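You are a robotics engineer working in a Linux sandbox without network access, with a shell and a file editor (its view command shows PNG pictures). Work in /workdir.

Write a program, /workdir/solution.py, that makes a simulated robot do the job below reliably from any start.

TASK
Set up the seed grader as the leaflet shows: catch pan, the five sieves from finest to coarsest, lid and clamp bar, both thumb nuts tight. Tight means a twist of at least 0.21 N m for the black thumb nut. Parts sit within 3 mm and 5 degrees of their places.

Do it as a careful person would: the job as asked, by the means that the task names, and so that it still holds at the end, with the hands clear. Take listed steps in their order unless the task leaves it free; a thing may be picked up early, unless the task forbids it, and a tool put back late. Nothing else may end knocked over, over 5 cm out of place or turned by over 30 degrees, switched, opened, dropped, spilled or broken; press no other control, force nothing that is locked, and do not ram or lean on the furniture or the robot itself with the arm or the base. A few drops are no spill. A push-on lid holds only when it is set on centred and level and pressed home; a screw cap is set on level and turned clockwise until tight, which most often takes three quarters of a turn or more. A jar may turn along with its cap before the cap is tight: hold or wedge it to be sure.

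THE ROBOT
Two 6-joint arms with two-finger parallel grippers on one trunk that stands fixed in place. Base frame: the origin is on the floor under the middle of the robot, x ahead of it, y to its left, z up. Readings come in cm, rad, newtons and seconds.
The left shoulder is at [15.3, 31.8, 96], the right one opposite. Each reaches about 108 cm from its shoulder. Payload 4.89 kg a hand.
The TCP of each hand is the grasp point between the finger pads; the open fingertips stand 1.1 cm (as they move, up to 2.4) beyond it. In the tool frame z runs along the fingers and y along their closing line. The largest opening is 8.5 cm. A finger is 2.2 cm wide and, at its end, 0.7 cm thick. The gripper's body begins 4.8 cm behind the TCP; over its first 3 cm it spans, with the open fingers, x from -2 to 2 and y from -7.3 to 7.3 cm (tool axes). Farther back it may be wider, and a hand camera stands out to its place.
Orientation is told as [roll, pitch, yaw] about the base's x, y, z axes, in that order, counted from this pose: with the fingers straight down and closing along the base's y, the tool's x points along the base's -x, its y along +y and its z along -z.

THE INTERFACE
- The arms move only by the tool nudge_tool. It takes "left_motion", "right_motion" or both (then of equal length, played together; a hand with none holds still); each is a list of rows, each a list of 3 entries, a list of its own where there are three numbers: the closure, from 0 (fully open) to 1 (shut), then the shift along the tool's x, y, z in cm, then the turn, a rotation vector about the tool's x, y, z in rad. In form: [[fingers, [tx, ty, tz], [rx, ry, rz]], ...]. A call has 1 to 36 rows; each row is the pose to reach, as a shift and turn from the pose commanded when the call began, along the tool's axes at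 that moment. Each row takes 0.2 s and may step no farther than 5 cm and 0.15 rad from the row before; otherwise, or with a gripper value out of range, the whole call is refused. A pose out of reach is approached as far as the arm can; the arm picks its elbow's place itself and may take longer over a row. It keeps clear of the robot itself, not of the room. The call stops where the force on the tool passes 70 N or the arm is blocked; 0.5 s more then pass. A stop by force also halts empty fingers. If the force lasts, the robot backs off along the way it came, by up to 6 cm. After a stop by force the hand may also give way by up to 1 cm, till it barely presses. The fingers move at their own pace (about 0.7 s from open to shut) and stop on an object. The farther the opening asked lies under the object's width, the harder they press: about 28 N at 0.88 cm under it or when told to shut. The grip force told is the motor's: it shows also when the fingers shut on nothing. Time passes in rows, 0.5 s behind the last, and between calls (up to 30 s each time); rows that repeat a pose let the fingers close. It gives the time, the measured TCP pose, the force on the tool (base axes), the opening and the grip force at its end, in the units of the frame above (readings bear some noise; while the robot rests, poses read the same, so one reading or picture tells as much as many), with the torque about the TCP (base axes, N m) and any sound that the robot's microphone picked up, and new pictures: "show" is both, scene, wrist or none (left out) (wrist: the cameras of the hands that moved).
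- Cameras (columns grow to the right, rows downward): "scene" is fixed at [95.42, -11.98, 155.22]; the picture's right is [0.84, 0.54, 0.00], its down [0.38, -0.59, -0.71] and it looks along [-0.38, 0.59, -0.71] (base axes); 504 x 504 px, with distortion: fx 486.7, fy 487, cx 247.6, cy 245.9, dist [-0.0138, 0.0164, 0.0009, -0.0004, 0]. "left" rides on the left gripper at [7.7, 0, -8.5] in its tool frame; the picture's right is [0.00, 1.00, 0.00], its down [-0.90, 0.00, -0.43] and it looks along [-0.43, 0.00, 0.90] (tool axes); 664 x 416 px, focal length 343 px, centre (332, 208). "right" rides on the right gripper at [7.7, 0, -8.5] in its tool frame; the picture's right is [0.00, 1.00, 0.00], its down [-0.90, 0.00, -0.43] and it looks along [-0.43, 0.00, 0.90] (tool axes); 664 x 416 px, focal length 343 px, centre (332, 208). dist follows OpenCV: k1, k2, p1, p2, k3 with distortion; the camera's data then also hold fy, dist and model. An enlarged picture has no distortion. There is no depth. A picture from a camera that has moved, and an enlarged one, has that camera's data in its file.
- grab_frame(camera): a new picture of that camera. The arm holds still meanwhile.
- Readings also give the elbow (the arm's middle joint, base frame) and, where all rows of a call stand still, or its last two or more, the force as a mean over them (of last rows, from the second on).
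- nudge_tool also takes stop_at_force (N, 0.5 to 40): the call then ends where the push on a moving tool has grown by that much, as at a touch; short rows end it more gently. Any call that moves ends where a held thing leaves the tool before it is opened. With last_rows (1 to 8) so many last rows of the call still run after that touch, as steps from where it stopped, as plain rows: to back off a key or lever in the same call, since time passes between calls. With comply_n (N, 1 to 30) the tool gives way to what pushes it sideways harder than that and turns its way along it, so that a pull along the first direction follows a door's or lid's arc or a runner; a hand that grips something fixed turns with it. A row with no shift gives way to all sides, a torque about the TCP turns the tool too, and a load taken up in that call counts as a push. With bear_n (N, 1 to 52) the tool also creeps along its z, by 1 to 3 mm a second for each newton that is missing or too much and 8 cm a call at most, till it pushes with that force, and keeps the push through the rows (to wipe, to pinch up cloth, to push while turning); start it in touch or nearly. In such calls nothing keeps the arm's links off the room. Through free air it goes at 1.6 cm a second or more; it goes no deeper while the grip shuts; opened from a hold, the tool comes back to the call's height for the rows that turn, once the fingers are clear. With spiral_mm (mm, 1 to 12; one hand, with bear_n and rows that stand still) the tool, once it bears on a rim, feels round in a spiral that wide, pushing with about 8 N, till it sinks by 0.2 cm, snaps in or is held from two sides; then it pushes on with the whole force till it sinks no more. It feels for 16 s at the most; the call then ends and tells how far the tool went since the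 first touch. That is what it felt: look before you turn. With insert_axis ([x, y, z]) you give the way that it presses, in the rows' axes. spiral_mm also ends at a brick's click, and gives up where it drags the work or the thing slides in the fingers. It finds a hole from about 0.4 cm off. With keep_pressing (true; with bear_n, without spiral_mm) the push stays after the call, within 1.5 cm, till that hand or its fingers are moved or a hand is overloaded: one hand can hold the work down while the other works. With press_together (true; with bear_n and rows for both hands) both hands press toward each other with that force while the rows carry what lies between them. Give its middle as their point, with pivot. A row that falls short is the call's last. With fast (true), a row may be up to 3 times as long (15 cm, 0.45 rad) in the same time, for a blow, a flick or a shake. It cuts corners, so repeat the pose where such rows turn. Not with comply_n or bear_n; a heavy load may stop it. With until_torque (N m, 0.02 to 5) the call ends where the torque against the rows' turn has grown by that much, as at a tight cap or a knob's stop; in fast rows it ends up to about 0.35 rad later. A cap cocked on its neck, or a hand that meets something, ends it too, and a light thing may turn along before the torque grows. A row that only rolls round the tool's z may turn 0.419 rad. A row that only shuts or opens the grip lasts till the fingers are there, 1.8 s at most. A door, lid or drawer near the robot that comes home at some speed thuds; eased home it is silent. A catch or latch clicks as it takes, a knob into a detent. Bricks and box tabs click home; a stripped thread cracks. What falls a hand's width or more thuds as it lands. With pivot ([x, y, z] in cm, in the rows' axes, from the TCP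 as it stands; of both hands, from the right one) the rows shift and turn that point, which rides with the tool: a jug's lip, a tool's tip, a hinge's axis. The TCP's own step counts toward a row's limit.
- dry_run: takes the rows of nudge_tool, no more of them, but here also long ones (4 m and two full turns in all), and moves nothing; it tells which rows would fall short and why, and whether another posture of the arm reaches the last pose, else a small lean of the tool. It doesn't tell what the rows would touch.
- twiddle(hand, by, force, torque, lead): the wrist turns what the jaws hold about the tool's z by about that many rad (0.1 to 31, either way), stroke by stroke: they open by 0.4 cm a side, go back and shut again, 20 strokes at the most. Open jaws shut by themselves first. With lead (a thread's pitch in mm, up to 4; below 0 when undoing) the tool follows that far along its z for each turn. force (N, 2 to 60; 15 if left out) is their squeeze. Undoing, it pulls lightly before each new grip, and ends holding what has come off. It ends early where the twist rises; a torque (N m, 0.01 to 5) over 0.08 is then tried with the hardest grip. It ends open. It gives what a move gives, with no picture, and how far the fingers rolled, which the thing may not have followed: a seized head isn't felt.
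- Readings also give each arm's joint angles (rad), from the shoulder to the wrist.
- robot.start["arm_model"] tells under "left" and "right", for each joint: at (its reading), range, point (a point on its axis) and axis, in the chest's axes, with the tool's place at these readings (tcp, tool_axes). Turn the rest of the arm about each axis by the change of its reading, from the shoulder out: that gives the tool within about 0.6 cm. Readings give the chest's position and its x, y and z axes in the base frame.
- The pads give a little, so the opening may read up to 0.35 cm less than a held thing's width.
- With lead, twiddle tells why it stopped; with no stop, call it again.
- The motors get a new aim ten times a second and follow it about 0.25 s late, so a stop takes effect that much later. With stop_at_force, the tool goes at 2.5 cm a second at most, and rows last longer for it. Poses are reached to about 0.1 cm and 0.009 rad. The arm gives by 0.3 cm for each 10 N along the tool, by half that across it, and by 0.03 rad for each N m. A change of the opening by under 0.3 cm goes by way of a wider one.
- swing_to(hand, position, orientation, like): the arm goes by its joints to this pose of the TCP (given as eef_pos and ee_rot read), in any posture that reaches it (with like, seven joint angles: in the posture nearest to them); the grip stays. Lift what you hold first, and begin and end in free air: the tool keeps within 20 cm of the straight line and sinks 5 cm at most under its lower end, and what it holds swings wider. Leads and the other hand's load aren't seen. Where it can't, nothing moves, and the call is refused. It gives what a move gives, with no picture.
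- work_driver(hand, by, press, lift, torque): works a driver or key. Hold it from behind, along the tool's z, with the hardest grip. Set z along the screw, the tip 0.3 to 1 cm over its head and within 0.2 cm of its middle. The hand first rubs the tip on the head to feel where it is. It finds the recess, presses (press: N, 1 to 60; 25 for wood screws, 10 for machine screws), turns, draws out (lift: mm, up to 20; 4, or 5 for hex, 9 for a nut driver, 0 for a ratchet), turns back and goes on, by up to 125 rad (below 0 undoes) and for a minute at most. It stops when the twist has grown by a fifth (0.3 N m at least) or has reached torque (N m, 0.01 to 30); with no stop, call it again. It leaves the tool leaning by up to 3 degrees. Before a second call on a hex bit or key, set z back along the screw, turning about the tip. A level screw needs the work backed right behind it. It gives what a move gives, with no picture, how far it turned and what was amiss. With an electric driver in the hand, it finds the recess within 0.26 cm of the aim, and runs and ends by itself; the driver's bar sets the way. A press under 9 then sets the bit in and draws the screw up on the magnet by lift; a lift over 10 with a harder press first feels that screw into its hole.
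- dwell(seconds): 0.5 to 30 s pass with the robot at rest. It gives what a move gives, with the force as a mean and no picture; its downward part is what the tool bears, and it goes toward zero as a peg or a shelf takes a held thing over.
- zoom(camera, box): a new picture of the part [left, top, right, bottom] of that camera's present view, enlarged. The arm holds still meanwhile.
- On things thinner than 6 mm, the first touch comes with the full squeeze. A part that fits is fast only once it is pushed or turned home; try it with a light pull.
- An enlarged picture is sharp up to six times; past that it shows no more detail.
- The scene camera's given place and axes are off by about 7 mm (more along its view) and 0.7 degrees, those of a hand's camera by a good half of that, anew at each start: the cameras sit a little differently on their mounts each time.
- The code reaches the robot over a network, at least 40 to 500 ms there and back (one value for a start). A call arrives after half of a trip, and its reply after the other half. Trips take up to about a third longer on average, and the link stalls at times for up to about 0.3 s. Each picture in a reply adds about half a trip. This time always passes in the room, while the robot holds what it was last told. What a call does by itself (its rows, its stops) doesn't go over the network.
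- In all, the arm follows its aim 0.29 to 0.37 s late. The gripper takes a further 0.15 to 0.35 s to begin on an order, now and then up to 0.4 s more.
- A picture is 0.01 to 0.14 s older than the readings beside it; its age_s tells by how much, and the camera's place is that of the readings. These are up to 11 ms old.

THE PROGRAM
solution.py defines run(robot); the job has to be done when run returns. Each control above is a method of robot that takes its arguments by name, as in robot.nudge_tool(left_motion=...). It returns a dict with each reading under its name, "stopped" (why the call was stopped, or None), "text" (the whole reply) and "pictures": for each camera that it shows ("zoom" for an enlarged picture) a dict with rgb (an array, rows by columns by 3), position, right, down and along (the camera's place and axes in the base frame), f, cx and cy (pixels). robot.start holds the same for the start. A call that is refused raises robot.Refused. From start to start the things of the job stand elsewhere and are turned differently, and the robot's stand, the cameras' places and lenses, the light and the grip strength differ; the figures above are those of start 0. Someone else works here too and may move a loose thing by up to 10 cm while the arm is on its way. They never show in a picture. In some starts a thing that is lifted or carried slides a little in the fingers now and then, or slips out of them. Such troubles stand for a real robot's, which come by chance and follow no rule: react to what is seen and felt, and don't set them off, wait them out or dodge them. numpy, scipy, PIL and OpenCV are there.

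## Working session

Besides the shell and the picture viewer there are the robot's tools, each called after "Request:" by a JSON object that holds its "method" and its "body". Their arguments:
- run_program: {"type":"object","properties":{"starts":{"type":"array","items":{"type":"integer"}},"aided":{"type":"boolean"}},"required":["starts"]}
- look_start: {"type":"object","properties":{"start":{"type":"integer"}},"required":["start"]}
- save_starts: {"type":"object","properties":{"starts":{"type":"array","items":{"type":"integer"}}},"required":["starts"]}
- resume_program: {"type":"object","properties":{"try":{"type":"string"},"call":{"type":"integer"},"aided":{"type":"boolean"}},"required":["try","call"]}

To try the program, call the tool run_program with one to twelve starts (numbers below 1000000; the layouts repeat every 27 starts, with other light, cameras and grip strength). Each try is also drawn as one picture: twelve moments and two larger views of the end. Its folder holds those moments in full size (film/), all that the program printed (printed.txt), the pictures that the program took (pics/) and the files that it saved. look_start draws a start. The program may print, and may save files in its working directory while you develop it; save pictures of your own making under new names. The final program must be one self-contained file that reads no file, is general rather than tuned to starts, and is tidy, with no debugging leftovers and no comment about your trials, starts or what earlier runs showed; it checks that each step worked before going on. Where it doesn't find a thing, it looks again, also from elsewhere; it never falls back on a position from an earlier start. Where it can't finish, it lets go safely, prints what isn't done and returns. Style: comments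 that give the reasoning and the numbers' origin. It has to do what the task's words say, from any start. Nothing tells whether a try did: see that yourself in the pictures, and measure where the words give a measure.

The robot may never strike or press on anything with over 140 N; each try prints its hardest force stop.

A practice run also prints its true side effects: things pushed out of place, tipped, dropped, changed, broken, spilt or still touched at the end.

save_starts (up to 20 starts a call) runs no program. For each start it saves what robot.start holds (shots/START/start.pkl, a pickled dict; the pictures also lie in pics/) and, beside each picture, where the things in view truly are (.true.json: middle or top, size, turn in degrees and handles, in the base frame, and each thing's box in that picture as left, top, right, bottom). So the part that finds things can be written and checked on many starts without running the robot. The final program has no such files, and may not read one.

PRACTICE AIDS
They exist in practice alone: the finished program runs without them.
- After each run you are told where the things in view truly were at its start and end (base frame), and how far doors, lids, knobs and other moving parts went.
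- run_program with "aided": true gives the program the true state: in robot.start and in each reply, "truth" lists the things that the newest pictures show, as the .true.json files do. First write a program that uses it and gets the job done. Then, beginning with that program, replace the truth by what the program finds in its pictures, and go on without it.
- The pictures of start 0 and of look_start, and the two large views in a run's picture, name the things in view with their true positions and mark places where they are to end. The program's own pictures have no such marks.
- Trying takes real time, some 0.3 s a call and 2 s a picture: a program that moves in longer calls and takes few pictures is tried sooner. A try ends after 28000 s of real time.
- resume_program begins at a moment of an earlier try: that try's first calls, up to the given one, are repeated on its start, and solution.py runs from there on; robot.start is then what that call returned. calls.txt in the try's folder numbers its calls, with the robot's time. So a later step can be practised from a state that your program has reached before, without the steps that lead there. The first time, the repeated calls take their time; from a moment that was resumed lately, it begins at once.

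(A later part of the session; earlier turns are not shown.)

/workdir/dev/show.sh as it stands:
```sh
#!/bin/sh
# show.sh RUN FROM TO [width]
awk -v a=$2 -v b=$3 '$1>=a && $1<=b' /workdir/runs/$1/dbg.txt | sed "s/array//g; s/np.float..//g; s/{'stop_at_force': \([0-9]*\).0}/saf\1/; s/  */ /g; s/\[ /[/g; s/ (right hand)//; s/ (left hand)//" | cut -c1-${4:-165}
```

Request:
{"method": "run_program", "body": {"starts": [0,1,3,5,8,12,15,22], "aided": true}}

```text
start 0: the program ran to its end; ended at 640 s after 279 calls; force stops 0; side effects: none; picture: runs/029_start0/film.png
truly, at the start (base frame, cm): seed grader stand middle [65.4, 62.9, 86.6], turned -145.0 degrees; catch pan middle [56.3, 75.7, 75.6], turned -14.0 degrees; blue sieve middle [77.0, 53.6, 75.6], turned 32.0 degrees; green sieve middle [38.5, 72.6, 75.6], turned -146.0 degrees; yellow sieve middle [92.1, 42.4, 75.6], turned -59.0 degrees; orange sieve middle [47.4, 49.7, 75.6], turned 135.0 degrees; red sieve middle [66.6, 40.7, 75.6], turned 147.0 degrees; white sieve lid middle [54.0, 93.7, 75.2], turned 83.0 degrees; clamp bar middle [52.3, 56.7, 74.6], turned -52.0 degrees; black thumb nut middle [71.7, 32.1, 74.9], turned -8.0 degrees; black thumb nut middle [54.9, 31.5, 74.9], turned -15.0 degrees; grey cage middle [24.0, 85.6, 76.1], turned -45.0 degrees
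truly, at the end (base frame, cm): seed grader stand middle [65.4, 62.9, 86.6], turned -145.0 degrees; catch pan middle [65.4, 62.9, 80.0], turned -15.0 degrees; blue sieve middle [55.7, 69.8, 75.6], turned -67.0 degrees; green sieve middle [65.3, 63.0, 82.6], turned -146.0 degrees; yellow sieve middle [75.3, 57.5, 75.6], turned -102.0 degrees; orange sieve middle [55.1, 87.1, 75.6], turned -136.0 degrees; red sieve middle [65.3, 63.0, 85.2], turned 146.0 degrees; white sieve lid middle [73.3, 47.0, 75.2], turned 153.0 degrees; clamp bar middle [69.3, 51.7, 77.4], turned -17.0 degrees; black thumb nut middle [73.9, 68.7, 75.8], turned 27.0 degrees; black thumb nut middle [63.3, 75.8, 74.9], turned -98.0 degrees; leaflet middle [85.7, 75.3, 87.3], turned -38.0 degrees; grey cage middle [33.2, 94.8, 76.1], turned -45.0 degrees; grey cage middle [28.6, 90.2, 76.1], turned -45.0 degrees
stock 10 [65.34 62.96] 35.2 cat:l2 blu:l6 [(180, 75.6)] gre:l0 yel:l0 [(44, 77.4)] ora:l0 [(0, 75.6)] red:l0 lid:l2 lid:l0 [(0, 75.2)] cla:l35 [(164, 77.4)] fir:l0 [(133, 75.8)] sec:l0 [(0, 74.9)] | fitted 3 cpu 48 MB 271

start 1: the program ran to its end; ended at 622 s after 253 calls; force stops 0; side effects: sieve yellow on the floor; picture: runs/029_start1/film.png
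truly, at the start (base frame, cm): seed grader stand middle [88.2, -5.0, 86.6], turned -78.0 degrees; catch pan middle [95.6, 16.3, 75.6], turned 164.0 degrees; blue sieve middle [87.5, -22.7, 75.6], turned -79.0 degrees; green sieve middle [84.5, 15.3, 75.6], turned 172.0 degrees; yellow sieve middle [70.6, -38.5, 75.6], turned 176.0 degrees; orange sieve middle [66.9, -5.2, 75.6], turned -159.0 degrees; red sieve middle [68.3, -27.1, 75.6], turned 12.0 degrees; white sieve lid middle [66.9, 9.2, 75.2], turned -14.0 degrees; clamp bar middle [76.2, 0.2, 74.6], turned -82.0 degrees; black thumb nut middle [95.8, -29.3, 74.9], turned -53.0 degrees; black thumb nut middle [67.5, -18.3, 74.9], turned 42.0 degrees; grey cage middle [77.5, 38.5, 76.1], turned -90.0 degrees; grey cage middle [84.0, 38.5, 76.1], turned -90.0 degrees; orange nozzle middle [75.5, 48.2, 76.8], turned -90.0 degrees; grey cage middle [90.5, 38.5, 76.1], turned -90.0 degrees
truly, at the end (base frame, cm): seed grader stand middle [88.2, -5.0, 86.6], turned -78.0 degrees; catch pan middle [79.2, -6.0, 77.5], turned -173.0 degrees; blue sieve middle [88.3, -5.0, 80.0], turned -96.0 degrees; green sieve middle [78.7, -17.0, 75.6], turned 65.0 degrees; yellow sieve middle [46.4, -40.4, 1.6], turned 112.0 degrees; orange sieve middle [82.5, 0.8, 80.0], turned -129.0 degrees; red sieve middle [77.3, -7.0, 79.4], turned -133.0 degrees; white sieve lid middle [66.9, 9.2, 75.2], turned -14.0 degrees; clamp bar middle [74.9, 0.1, 74.6], turned -92.0 degrees; black thumb nut middle [81.4, 1.4, 79.9], turned 46.0 degrees; black thumb nut middle [79.9, 7.1, 74.9], turned -3.0 degrees; grey cage middle [77.5, 38.5, 76.1], turned -90.0 degrees; grey cage middle [84.0, 38.5, 76.1], turned -90.0 degrees; grey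 cage middle [90.5, 38.5, 76.1], turned -90.0 degrees; leaflet middle [113.9, 4.3, 87.3], turned -90.0 degrees
stock 10 [88.19 -4.96] 101.7 cat:l-8 [(53, 78.0)] blu:r-2 [(0, 80.0)] gre:l-2* gre:r0 ! the right hand touched somethi yel:r0 [(180, 1.6)] ora:r0 ! the right hand touched somethi red:r0 ! the right hand touched somethi ! no hand can get at the lid cla:l30 ! the fingers did not get round  fir:r20 [(180, 79.9)] sec:r-12 [(180, 79.9)] | fitted 0 cpu 72 MB 337

start 3: the program ran to its end; ended at 711 s after 302 calls; force stops 0; side effects: sieve nut on the floor; picture: runs/029_start3/film.png
truly, at the start (base frame, cm): seed grader stand middle [84.9, -8.6, 86.6], turned -100.0 degrees; catch pan middle [76.4, 19.3, 75.6], turned 128.0 degrees; blue sieve middle [88.7, -27.7, 75.6], turned -85.0 degrees; green sieve middle [90.7, 25.7, 75.6], turned 10.0 degrees; yellow sieve middle [96.4, -39.8, 75.6], turned -173.0 degrees; orange sieve middle [92.7, 9.1, 75.6], turned 93.0 degrees; red sieve middle [80.0, -42.5, 75.6], turned -36.0 degrees; white sieve lid middle [69.9, 4.9, 75.2], turned -119.0 degrees; clamp bar middle [67.4, -11.9, 74.6], turned 68.0 degrees; black thumb nut middle [82.3, 9.5, 74.9], turned 115.0 degrees; black thumb nut middle [78.8, -31.4, 74.9], turned 84.0 degrees; grey cage middle [77.5, 38.5, 76.1], turned -90.0 degrees
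truly, at the end (base frame, cm): seed grader stand middle [84.9, -8.6, 86.6], turned -100.0 degrees; catch pan middle [84.9, -8.5, 80.0], turned 163.0 degrees; blue sieve middle [74.5, -8.7, 75.6], turned -93.0 degrees; green sieve middle [84.9, -8.6, 82.6], turned 22.0 degrees; yellow sieve middle [74.0, -0.1, 76.1], turned 98.0 degrees; orange sieve middle [64.8, -9.2, 76.4], turned -52.0 degrees; red sieve middle [74.8, -8.8, 78.5], turned -78.0 degrees; white sieve lid middle [69.9, 4.9, 75.2], turned -119.0 degrees; clamp bar middle [67.4, -11.9, 74.6], turned 68.0 degrees; black thumb nut middle [103.1, -12.0, 75.6], turned 108.0 degrees; black thumb nut middle [62.2, -45.9, 0.9], turned -142.0 degrees
stock 10 [84.86 -8.56] 79.8 cat:l0* cat:r0 blu:r0 [(0, 75.6)] gre:l0* gre:r0 yel:r-2 [(0, 85.8)] ora:l-8* ora:r0 ! the right hand touched somethi red:r0 [(15, 78.5)] ! no hand can get at the lid cla:r-2 ! the fingers did not get round  fir:r-12 [(90, 75.6)] sec:r0 [(90, 75.6)] | fitted 2 cpu 81 MB 361

start 5: the program ran to its end; ended at 591 s after 222 calls; force stops 0; side effects: sieve nut on the floor; sieve nut on the floor; picture: runs/029_start5/film.png
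truly, at the start (base frame, cm): seed grader stand middle [84.6, -13.8, 86.6], turned 97.0 degrees; catch pan middle [78.9, 1.7, 75.6], turned 3.0 degrees; blue sieve middle [93.9, -43.6, 75.6], turned 142.0 degrees; green sieve middle [92.0, 10.8, 75.6], turned -21.0 degrees; yellow sieve middle [71.4, -45.5, 75.6], turned 109.0 degrees; orange sieve middle [74.6, 13.8, 75.6], turned 76.0 degrees; red sieve middle [70.6, -19.1, 75.6], turned 69.0 degrees; white sieve lid middle [66.3, -4.0, 75.2], turned -58.0 degrees; clamp bar middle [80.9, -30.9, 74.6], turned -153.0 degrees; black thumb nut middle [67.3, -33.0, 74.9], turned -57.0 degrees; black thumb nut middle [96.7, -23.4, 74.9], turned -85.0 degrees
truly, at the end (base frame, cm): seed grader stand middle [84.6, -13.8, 86.6], turned 97.0 degrees; catch pan middle [84.6, -13.7, 80.0], turned 3.0 degrees; blue sieve middle [84.6, -13.7, 82.6], turned 141.0 degrees; green sieve middle [73.9, -4.6, 75.6], turned 101.0 degrees; yellow sieve middle [85.1, -13.5, 85.5], turned 70.0 degrees; orange sieve middle [74.6, 13.8, 75.6], turned 76.0 degrees; red sieve middle [74.5, -12.4, 75.6], turned -46.0 degrees; white sieve lid middle [65.8, -3.4, 75.2], turned -59.0 degrees; clamp bar middle [75.0, -25.4, 74.6], turned 98.0 degrees; black thumb nut middle [43.5, -53.2, 1.6], turned 40.0 degrees; black thumb nut middle [65.8, -65.6, 0.9], turned -123.0 degrees; leaflet middle [113.5, -8.8, 87.3], turned -88.0 degrees; black end cap middle [67.5, 46.5, 74.9], turned -90.0 degrees
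stock 10 [ 84.64 -13.83] 97.4 cat:r0 blu:r0 gre:l-14 [(0, 75.6)] yel:r0 [(15, 85.5)] ! no hand can get at the orange  ! no hand can get at the red sie ! no hand can get at the lid cla:r0 [(0, 74.6)] fir:r30 [(0, 74.9)] sec:r0 [(90, 1.6)] | fitted 2 cpu 67 MB 343

start 8: the program ran to its end; ended at 661 s after 234 calls; force stops 0; side effects: sieve nut on the floor; picture: runs/029_start8/film.png
truly, at the start (base frame, cm): seed grader stand middle [86.7, -10.0, 86.6], turned -96.0 degrees; catch pan middle [79.7, 8.7, 75.6], turned -68.0 degrees; blue sieve middle [70.8, -31.7, 75.6], turned 86.0 degrees; green sieve middle [85.2, 21.6, 75.6], turned 48.0 degrees; yellow sieve middle [90.4, -39.0, 75.6], turned -118.0 degrees; orange sieve middle [92.2, 7.8, 75.6], turned -114.0 degrees; red sieve middle [89.8, -27.7, 75.6], turned 98.0 degrees; white sieve lid middle [73.4, -3.0, 75.2], turned 171.0 degrees; clamp bar middle [74.2, -17.0, 74.6], turned -91.0 degrees; black thumb nut middle [68.3, -11.6, 74.9], turned 64.0 degrees; black thumb nut middle [70.2, 5.7, 74.9], turned -126.0 degrees
truly, at the end (base frame, cm): seed grader stand middle [86.7, -10.0, 86.6], turned -96.0 degrees; catch pan middle [86.8, -10.1, 80.0], turned -66.0 degrees; blue sieve middle [78.7, 2.2, 75.8], turned 10.0 degrees; green sieve middle [77.3, -5.6, 76.2], turned -146.0 degrees; yellow sieve middle [75.4, -16.3, 75.6], turned -34.0 degrees; orange sieve middle [74.8, 9.6, 75.6], turned 149.0 degrees; red sieve middle [78.9, -6.1, 79.1], turned 103.0 degrees; white sieve lid middle [72.8, -2.6, 75.2], turned 168.0 degrees; clamp bar middle [89.8, -26.8, 74.6], turned -123.0 degrees; black thumb nut middle [-13.1, 32.9, 1.6], turned -23.0 degrees;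 black thumb nut middle [70.2, 5.7, 74.9], turned -126.0 degrees; grey cage middle [84.0, 38.5, 76.1], turned -90.0 degrees; grey cage middle [90.5, 38.5, 76.1], turned -90.0 degrees; leaflet middle [110.4, -0.9, 87.3], turned -88.0 degrees
stock 10 [ 86.8  -10.04] 83.8 cat:r0 blu:r0 [(87, 78.8)] gre:l-12 [(13, 83.5)] yel:r0 ! the right hand touched somethi ora:l-8* ! (4) the orange sieve stops 3.3 cm  red:r0 [(23, 79.3)] ! no hand can get at the lid cla:r-8 [(0, 74.6)] fir:r-14 [(0, 74.9)] sec:r-2 ! the fingers did not get round  | fitted 1 cpu 74 MB 393

start 12: the program ran to its end; ended at 609 s after 253 calls; force stops 0; side effects: none; picture: runs/029_start12/film.png
truly, at the start (base frame, cm): seed grader stand middle [67.9, 59.7, 86.6], turned 113.0 degrees; catch pan middle [47.1, 65.8, 75.6], turned -14.0 degrees; blue sieve middle [67.0, 38.0, 75.6], turned 75.0 degrees; green sieve middle [37.1, 78.8, 75.6], turned -130.0 degrees; yellow sieve middle [79.0, 44.7, 75.6], turned 109.0 degrees; orange sieve middle [46.5, 86.5, 75.6], turned 27.0 degrees; red sieve middle [75.6, 27.8, 75.6], turned 179.0 degrees; white sieve lid middle [29.7, 69.9, 75.2], turned -109.0 degrees; clamp bar middle [51.2, 47.9, 74.6], turned 95.0 degrees; black thumb nut middle [89.5, 55.7, 74.9], turned -161.0 degrees; black thumb nut middle [58.5, 32.9, 74.9], turned 171.0 degrees; orange nozzle middle [15.8, 91.0, 76.8], turned -45.0 degrees; grey cage middle [24.0, 85.6, 76.1], turned -45.0 degrees; grey cage middle [28.6, 90.2, 76.1], turned -45.0 degrees; orange nozzle middle [12.7, 94.0, 76.8], turned -45.0 degrees; orange nozzle middle [9.7, 97.1, 76.8], turned -45.0 degrees
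truly, at the end (base frame, cm): 
stock 9 [67.81 59.79] 112.8 cat:l0 [(46, 77.5)] blu:l0 blu:l0 gre:l0 yel:l-8 slid0.29 [(171, 76.2)] ora:l0 red:l0 ! the red sieve slipped out of t lid:l2 [(168, 77.7)] cla:l0 [None] ! the first nut is nowhere to be sec:l0 [None] | fitted 3 cpu 58 MB 288

start 15: the program ran to its end; ended at 365 s after 153 calls; force stops 0; side effects: none; picture: runs/029_start15/film.png
truly, at the start (base frame, cm): seed grader stand middle [64.6, 57.1, 86.6], turned -119.0 degrees; catch pan middle [56.9, 70.4, 75.6], turned -58.0 degrees; blue sieve middle [87.4, 40.8, 75.6], turned -93.0 degrees; green sieve middle [43.8, 82.7, 75.6], turned -158.0 degrees; yellow sieve middle [69.9, 40.0, 75.6], turned -132.0 degrees; orange sieve middle [34.8, 71.2, 75.6], turned 1.0 degrees; red sieve middle [78.5, 29.1, 75.6], turned 83.0 degrees; white sieve lid middle [53.5, 42.7, 75.2], turned 24.0 degrees; clamp bar middle [42.2, 54.0, 74.6], turned -78.0 degrees; black thumb nut middle [61.1, 35.5, 74.9], turned 29.0 degrees; black thumb nut middle [85.5, 22.6, 74.9], turned -173.0 degrees; grey cage middle [27.6, 82.0, 76.1], turned -45.0 degrees; grey cage middle [32.2, 86.6, 76.1], turned -45.0 degrees; grey cage middle [36.8, 91.2, 76.1], turned -45.0 degrees; orange nozzle middle [19.3, 87.5, 76.8], turned -45.0 degrees; orange nozzle middle [16.2, 90.5, 76.8], turned -45.0 degrees
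truly, at the end (base frame, cm): seed grader stand middle [64.6, 57.1, 86.6], turned -119.0 degrees; catch pan middle [64.6, 57.1, 80.0], turned -61.0 degrees; blue sieve middle [54.7, 61.0, 75.6], turned 179.0 degrees; green sieve middle [43.8, 82.7, 75.6], turned -158.0 degrees; yellow sieve middle [69.9, 40.0, 75.6], turned -132.0 degrees; orange sieve middle [34.8, 71.2, 75.6], turned 1.0 degrees; red sieve middle [78.5, 29.1, 75.6], turned 83.0 degrees; white sieve lid middle [54.2, 43.0, 75.2], turned 31.0 degrees; clamp bar middle [57.0, 49.0, 74.6], turned -47.0 degrees; black thumb nut middle [65.8, 57.4, 80.0], turned 16.0 degrees; black thumb nut middle [50.9, 50.8, 75.6], turned 129.0 degrees
stock 10 [64.56 57.21] 60.7 cat:l0 blu:l0 [(0, 83.2)] ! no hand can get at the green s ! no hand can get at the yellow  ! no hand can get at the orange  ! no hand can get at the red sie ! no hand can get at the lid cla:l0 [(180, 74.6)] fir:l0 [(0, 80.0)] sec:l0 [(90, 75.6)] | fitted 1 cpu 35 MB 294

start 22: the program ran to its end; ended at 686 s after 315 calls; force stops 0; side effects: none; picture: runs/029_start22/film.png
truly, at the start (base frame, cm): seed grader stand middle [78.0, 50.3, 86.6], turned -120.0 degrees; catch pan middle [48.6, 65.9, 75.6], turned -103.0 degrees; blue sieve middle [92.9, 39.7, 75.6], turned -75.0 degrees; green sieve middle [60.8, 83.0, 75.6], turned 165.0 degrees; yellow sieve middle [97.1, 26.0, 75.6], turned -109.0 degrees; orange sieve middle [67.3, 64.0, 75.6], turned -150.0 degrees; red sieve middle [79.9, 30.9, 75.6], turned -53.0 degrees; white sieve lid middle [47.3, 43.7, 75.2], turned -59.0 degrees; clamp bar middle [62.5, 41.8, 74.6], turned -49.0 degrees; black thumb nut middle [82.8, 17.0, 74.9], turned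 146.0 degrees; black thumb nut middle [61.8, 33.3, 74.9], turned 64.0 degrees; grey cage middle [34.6, 75.0, 76.1], turned -45.0 degrees; grey cage middle [39.2, 79.5, 76.1], turned -45.0 degrees; grey cage middle [43.8, 84.1, 76.1], turned -45.0 degrees; orange nozzle middle [26.4, 80.4, 76.8], turned -45.0 degrees; orange nozzle middle [23.3, 83.4, 76.8], turned -45.0 degrees
truly, at the end (base frame, cm): seed grader stand middle [78.0, 50.3, 86.6], turned -119.0 degrees; catch pan middle [85.7, 43.4, 75.6], turned -110.0 degrees; blue sieve middle [78.0, 50.3, 80.0], turned 111.0 degrees; green sieve middle [95.9, 41.1, 75.6], turned -97.0 degrees; yellow sieve middle [78.0, 50.4, 82.6], turned -107.0 degrees; orange sieve middle [66.5, 56.0, 75.6], turned 6.0 degrees; red sieve middle [78.0, 50.4, 85.2], turned -53.0 degrees; white sieve lid middle [86.2, 44.2, 76.9], turned 171.0 degrees; clamp bar middle [85.6, 56.7, 75.3], turned -34.0 degrees; black thumb nut middle [91.8, 50.1, 74.9], turned -168.0 degrees; black thumb nut middle [95.1, 46.5, 74.9], turned -150.0 degrees; leaflet middle [94.2, 65.1, 87.3], turned -48.0 degrees
stock 10 [78.11 50.32] 60.5 cat:l0 [(48, 77.5)] blu:l45* slid0.38 slid0.35 blu:l0 gre:l0 gre:l0 [(48, 77.6)] yel:l-12* yel:l0 ora:l0 [(180, 75.6)] red:l-4* red:l0 lid:l0 [(0, 88.0)] cla:l0 [(90, 75.3)] fir:l0 [(180, 74.9)] sec:l0 [(180, 74.9)] | fitted 3 cpu 54 MB 277
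```

```bash
cd /workdir; for f in runs/02[1-9]_*/dbg.txt; do for n in $(grep "TROUBLE.*slipped" $f | cut -d' ' -f1); do r=$(basename $(dirname $f)); echo "== $r"; t=$(awk -v n=$n '$1<=n && $2=="TAKE"{x=$1} END{print x}' $f); [ -z "$t" ] && t=$((n-3)); dev/show.sh $r $((t-1)) $n 230 | sed 's/ e \[[^]]*\]//; s/ T \[[^]]*\]//'; done; done
```

```text
== 021_start12
139 l t 347.0 17 [46.57 86.56 82.83 0. 0. 1.15] F [0.3 0. -0.3] g 7.79 saf7 
140 LOAD orange sieve [-0.02 0. -0.02] [0. 0.38 0. ] sup 0.59 TRUE-est [(([-0.07, 0.04, 0.02]), 0)]
141 l t 350.4 8 [54.28 75.78 83.03 -0. 0.07 1.02] F [0.7 0.2 -0.3] g 7.79 
142 TROUBLE the orange sieve slipped out of the fingers
142 l t 353.1 8 [64.37 75.44 90.47 0. 0.03 1.02] F [-0.5 0.2 -0.3] g 6.82 stopped in row 8: the held thing left the tool; the commanded pose is now the measured one ['heard: thud']
142 Traceback (most recent call last):
== 027_start10
49 r t 181.8 1 [67.19 -6.83 76.31 -0. 0. 0.77] F [0.2 0.6 0.7] g 7.79 
50 TAKE catch pan True (([-0.04, -0.01, 0. ]), (0.52))
51 TROUBLE the catch pan slipped out of the fingers
51 r t 186.2 17 [67.19 -6.85 82.91 0. 0. 0.77] F [-1.1 -0.3 -0.4] g 6.83 saf7 stopped in row 17: the held thing left the tool; the commanded pose is now the measured one 
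== 027_start12
179 l t 474.6 1 [29.68 70.01 77.64 -0. 0.04 -0.07] F [0.1 -0.2 0.8] g 2.78 
180 TAKE lid True (([0.04, 0.13, 0. ]), (0.67))
181 l t 479.5 17 [29.62 69.95 83.95 0. 0.04 -0.07] F [-1.3 0.1 -1.5] g 2.78 saf7 
182 LOAD lid [0. 0. 0.] 0.0 sup [0.72 0.74] TRUE-est (([-0.05, -0.06, -0.01]), 0)
183 TROUBLE the lid slipped out of the fingers
183 l t 483.3 13 [45.96 65.53 83.39 0.01 -0.18 -0.13] F [-1.5 0.3 0.3] g 1.74 stopped in row 11: the held thing left the tool; the commanded pose is now the measured one 
== 027_start25
271 r t 652.3 1 [64.73 -45.59 77.09 0. 0.34 -2.4 ] F [-0.6 0.3 0.3] g 3.09 
272 TAKE first nut True (([0.1 , -0.13, 0. ]), (0.68))
273 r t 656.7 17 [64.69 -45.58 83.56 -0.01 0.35 -2.41] F [0. -0.2 -0.2] g 3.09 saf7 
274 LOAD first nut [0. 0. 0.] 0.0 sup [0.63 0.65] TRUE-est (([0. , -0.04, -0.02]), 0)
275 r t 659.9 11 [79.34 -35.89 85.13 0. 0.41 -2.5 ] F [0.1 -0.3 -0.6] g 3.09 
276 LOAD first nut [0. 0. 0.] 0.0 sup [0.63 0.58] TRUE-est (([0.17, -0.09, 0.01]), 6)
277 TROUBLE the first nut slipped out of the fingers
277 r t 662.6 9 [84.49 -30.69 96.44 0. 0.47 -2.36] F [0. -0.5 0.4] g 2.19 stopped in row 9: the held thing left the tool; the commanded pose is now the measured one ['heard: thud']
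== 028_start10
258 r t 607.5 1 [75.92 -6.5 76.56 0.01 0.78 1.93] F [0.9 0.2 1.1] g 2.61 
259 TAKE clamp bar True (([-0.11, -0.05, 0. ]), (0.95))
260 r t 611.7 17 [75.89 -6.48 83.09 0.01 0.78 1.93] F [0.6 0.2 -0.6] g 2.61 saf7 
261 LOAD clamp bar [0. 0. 0.] 0.0 sup [0.9 0.9 0.9] TRUE-est (([-0.19, -0.11, -0.03]), 0)
262 TROUBLE the clamp bar slipped out of the fingers
262 r t 614.3 7 [65.91 -4.64 83.02 -0. 0.64 1.98] F [0.3 -0.3 0.2] g 1.53 stopped in row 7: the held thing left the tool; the commanded pose is now the measured one 
== 028_start4
57 r t 189.6 1 [70.28 -1.35 76.35 -0.01 0.04 -0.69] F [-0.5 -0.3 0.5] g 7.75 
58 TAKE catch pan True (([-0.04, -0.06, 0. ]), (0.54))
59 r t 193.8 17 [70.38 -1.34 82.9 -0. 0.04 -0.69] F [-0.2 0.3 0. ] g 7.75 saf7 
60 LOAD catch pan [0. 0. 0.] 0.0 sup [0.77 0.77 0.78] TRUE-est (([-0.13, -0.09, -0.05]), 0)
61 TROUBLE the catch pan slipped out of the fingers
61 r t 196.4 8 [76.71 -3.09 91.99 0.01 0.1 -0.37] F [0.5 -0.2 0.1] g 6.83 stopped in row 8: the held thing left the tool; the commanded pose is now the measured one 
== 028_start4
240 r t 599.6 1 [66.28 9.19 77.56 -0. 0. 0.87] F [0.1 -0.2 0.3] g 2.77 
241 TAKE lid True (([-0.03, 0.08, 0. ]), (0.69))
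242 r t 603.8 17 [66.43 9.1 83.99 -0. 0. 0.87] F [0.3 0.3 -1. ] g 2.73 saf7 
243 LOAD lid [-0.03 -0.01 -0.6 ] -0.0 sup [0.16 0.78 0.83] TRUE-est (([-0.06, 0.09, -0.03]), 0)
244 r t 607.2 12 [78.94 2.88 97.59 0.01 -0.04 1.35] F [-0.9 0.1 -0.9] g 2.73 
245 LOAD lid [0. 0. 0.] 0.0 sup [0.79 0.8 0.8 ] TRUE-est (([-0.04, 0.01, -0.04]), 3)
246 r t 610.0 9 [82.39 -9.76 102.32 0.01 -0.08 1.16] F [0. 0.3 -1.2] g 2.73 
247 LOAD lid [0. 0. 0.] 0.0 sup [0.79 0.79 0.8 ] TRUE-est (([-0. , 0.04, -0.07]), 5)
248 TROUBLE the lid slipped out of the fingers
248 r t 613.1 11 [82.52 -12.89 100.2 0. -0. 0.89] F [-0.3 -0.4 -0.2] g 1.7 saf7 stopped in row 11: the held thing left the tool; the commanded pose is now the measured one 
== 029_start12
155 l t 381.3 1 [75.62 27.77 76.45 -0. -0. 1.15] F [0.3 0.2 0.7] g 7.79 
156 TAKE red sieve True (([-0.03, 0.03, -0.01]), (0.79))
157 TROUBLE the red sieve slipped out of the fingers
157 l t 385.6 17 [75.7 27.87 81.22 0. 0. 1.15] F [0.2 -0.5 -0.5] g 6.84 saf7 stopped in row 15: the held thing left the tool; the commanded pose is now the measured one 
```

```bash
cd /workdir; grep -A2 STOCK runs/029_start12/dbg.txt runs/027_start12/dbg.txt | sed 's/array//g; s/  */ /g' | cut -c1-420; grep -h "LOAD" runs/02[789]_*/dbg.txt | grep -v "\[0. 0. 0.\] " | sed 's/array//g; s/  */ /g' | cut -c1-140
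```

```text
runs/029_start12/dbg.txt:19 STOCK 9 stand [67.81 59.79 74. ] 112.82 {'left': ([ 0.06, 0.31, 0.99, 0. , -0.06, -0.05]), 'scene': ([-0.33, 0.09, -0.09, -0.86, -0.23, -0.5 ])}
runs/029_start12/dbg.txt-19 {'catch pan': ([47.07, 65.81]), 'blue sieve': ([67. , 38.05]), 'green sieve': ([37.03, 78.9 ]), 'yellow sieve': ([78.95, 44.74]), 'orange sieve': ([46.42, 86.69]), 'red sieve': ([75.62, 27.8 ]), 'lid': ([29.64, 69.92]), 'clamp bar': ([51.15, 47.99]), 'second nut': ([58.43, 32.94])}
runs/029_start12/dbg.txt-19 leaflet [(([85.28, 78.88, 83.9 ]), ([ 0.63, -0.78, 0. ]), ([21.25, 7.25, 15.77]))]
--
runs/027_start12/dbg.txt:24 STOCK 10 stand [67.81 59.78 74. ] 112.78 {'left': ([ 0.05, 0.27, 0.96, -0.04, -0.04, -0.05]), 'right': ([ 0.29, 0.28, -0.74, 0.06, -0.29, -0.19]), 'scene': ([-0.4 , 0.17, -0.1 , -0.82, -0.19, -0.51])}
runs/027_start12/dbg.txt-24 {'catch pan': ([47.06, 65.79]), 'blue sieve': ([67. , 38.03]), 'green sieve': ([37.02, 78.89]), 'yellow sieve': ([78.95, 44.76]), 'orange sieve': ([46.41, 86.72]), 'red sieve': ([75.61, 27.79]), 'lid': ([29.62, 69.9 ]), 'clamp bar': ([51.14, 47.98]), 'first nut': ([89.46, 55.69]), 'second nut': ([58.43, 32.92])}
runs/027_start12/dbg.txt-24 leaflet [(([80.11, 85.27, 83.9 ]), ([ 0.63, -0.78, 0. ]), ([22. , 7.25, 15.77]))]
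179 LOAD orange sieve [-0.02 -0.04 -0.44] 0.2 sup [0.23 0.63] TRUE-est (([0.03, 0.03, 0.04]), 1)
284 LOAD clamp bar [-0.1 -0.06 -0.03] 3.2 sup [0.74 0.87] TRUE-est (([-0.01, 0.03, -0.01]), 4)
245 LOAD lid [ 0. -0.02 -0.34] -0.1 sup [0.41 0.85] TRUE-est (([ 0.06, -0.03, -0.04]), 0)
318 LOAD second nut [-0.32 0. -0.18] -0.9 sup [0.06 0.54] TRUE-est (([ 0.16, 0.05, -0.06]), 1)
132 LOAD green sieve [-0.07 -0.03 -0.4 ] 1.8 sup [0.25 0.68 0.68] TRUE-est (([-0.07, -0.09, 0.01]), 2)
158 LOAD yellow sieve [-0.07 -0.02 -0.41] 0.4 sup [0.24 0.77 0.77] TRUE-est (([-0.11, -0.11, 0.01]), 0)
219 LOAD red sieve [ 0.01 0.05 -1.03] 0.3 sup [0.12 0.25 0.69] TRUE-est (([-0.02, -0.13, 0. ]), 1)
303 LOAD clamp bar [ 0.07 -0.06 0.27] -4.8 sup [0.64 0.8 0.79] TRUE-est (([-0.01, 0.06, -0.15]), 4)
49 LOAD catch pan [ 0.19 0.01 -0.14] 0.4 sup [0.49 0.74 0.75] TRUE-est (([-0.16, -0.04, 0.07]), 6)
243 LOAD lid [-0.03 -0.01 -0.6 ] -0.0 sup [0.16 0.78 0.83] TRUE-est (([-0.06, 0.09, -0.03]), 0)
114 LOAD yellow sieve [-0.28 -0.05 -0.08] 0.5 sup [0.32 0.68 0.68] TRUE-est (([0.01, 0.04, 0.01]), 0)
62 LOAD blue sieve [-0.07 -0.12 -0.36] 1.1 sup [0.42 0.55 0.67] TRUE-est (([-0.03, 0.04, 0.35]), 0)
63 LOAD blue sieve [ 0.08 -0.11 0.33] -1.3 sup [0.5 0.88 0.88] TRUE-est (([-0.07, 0.15, 0.02]), 0)
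```

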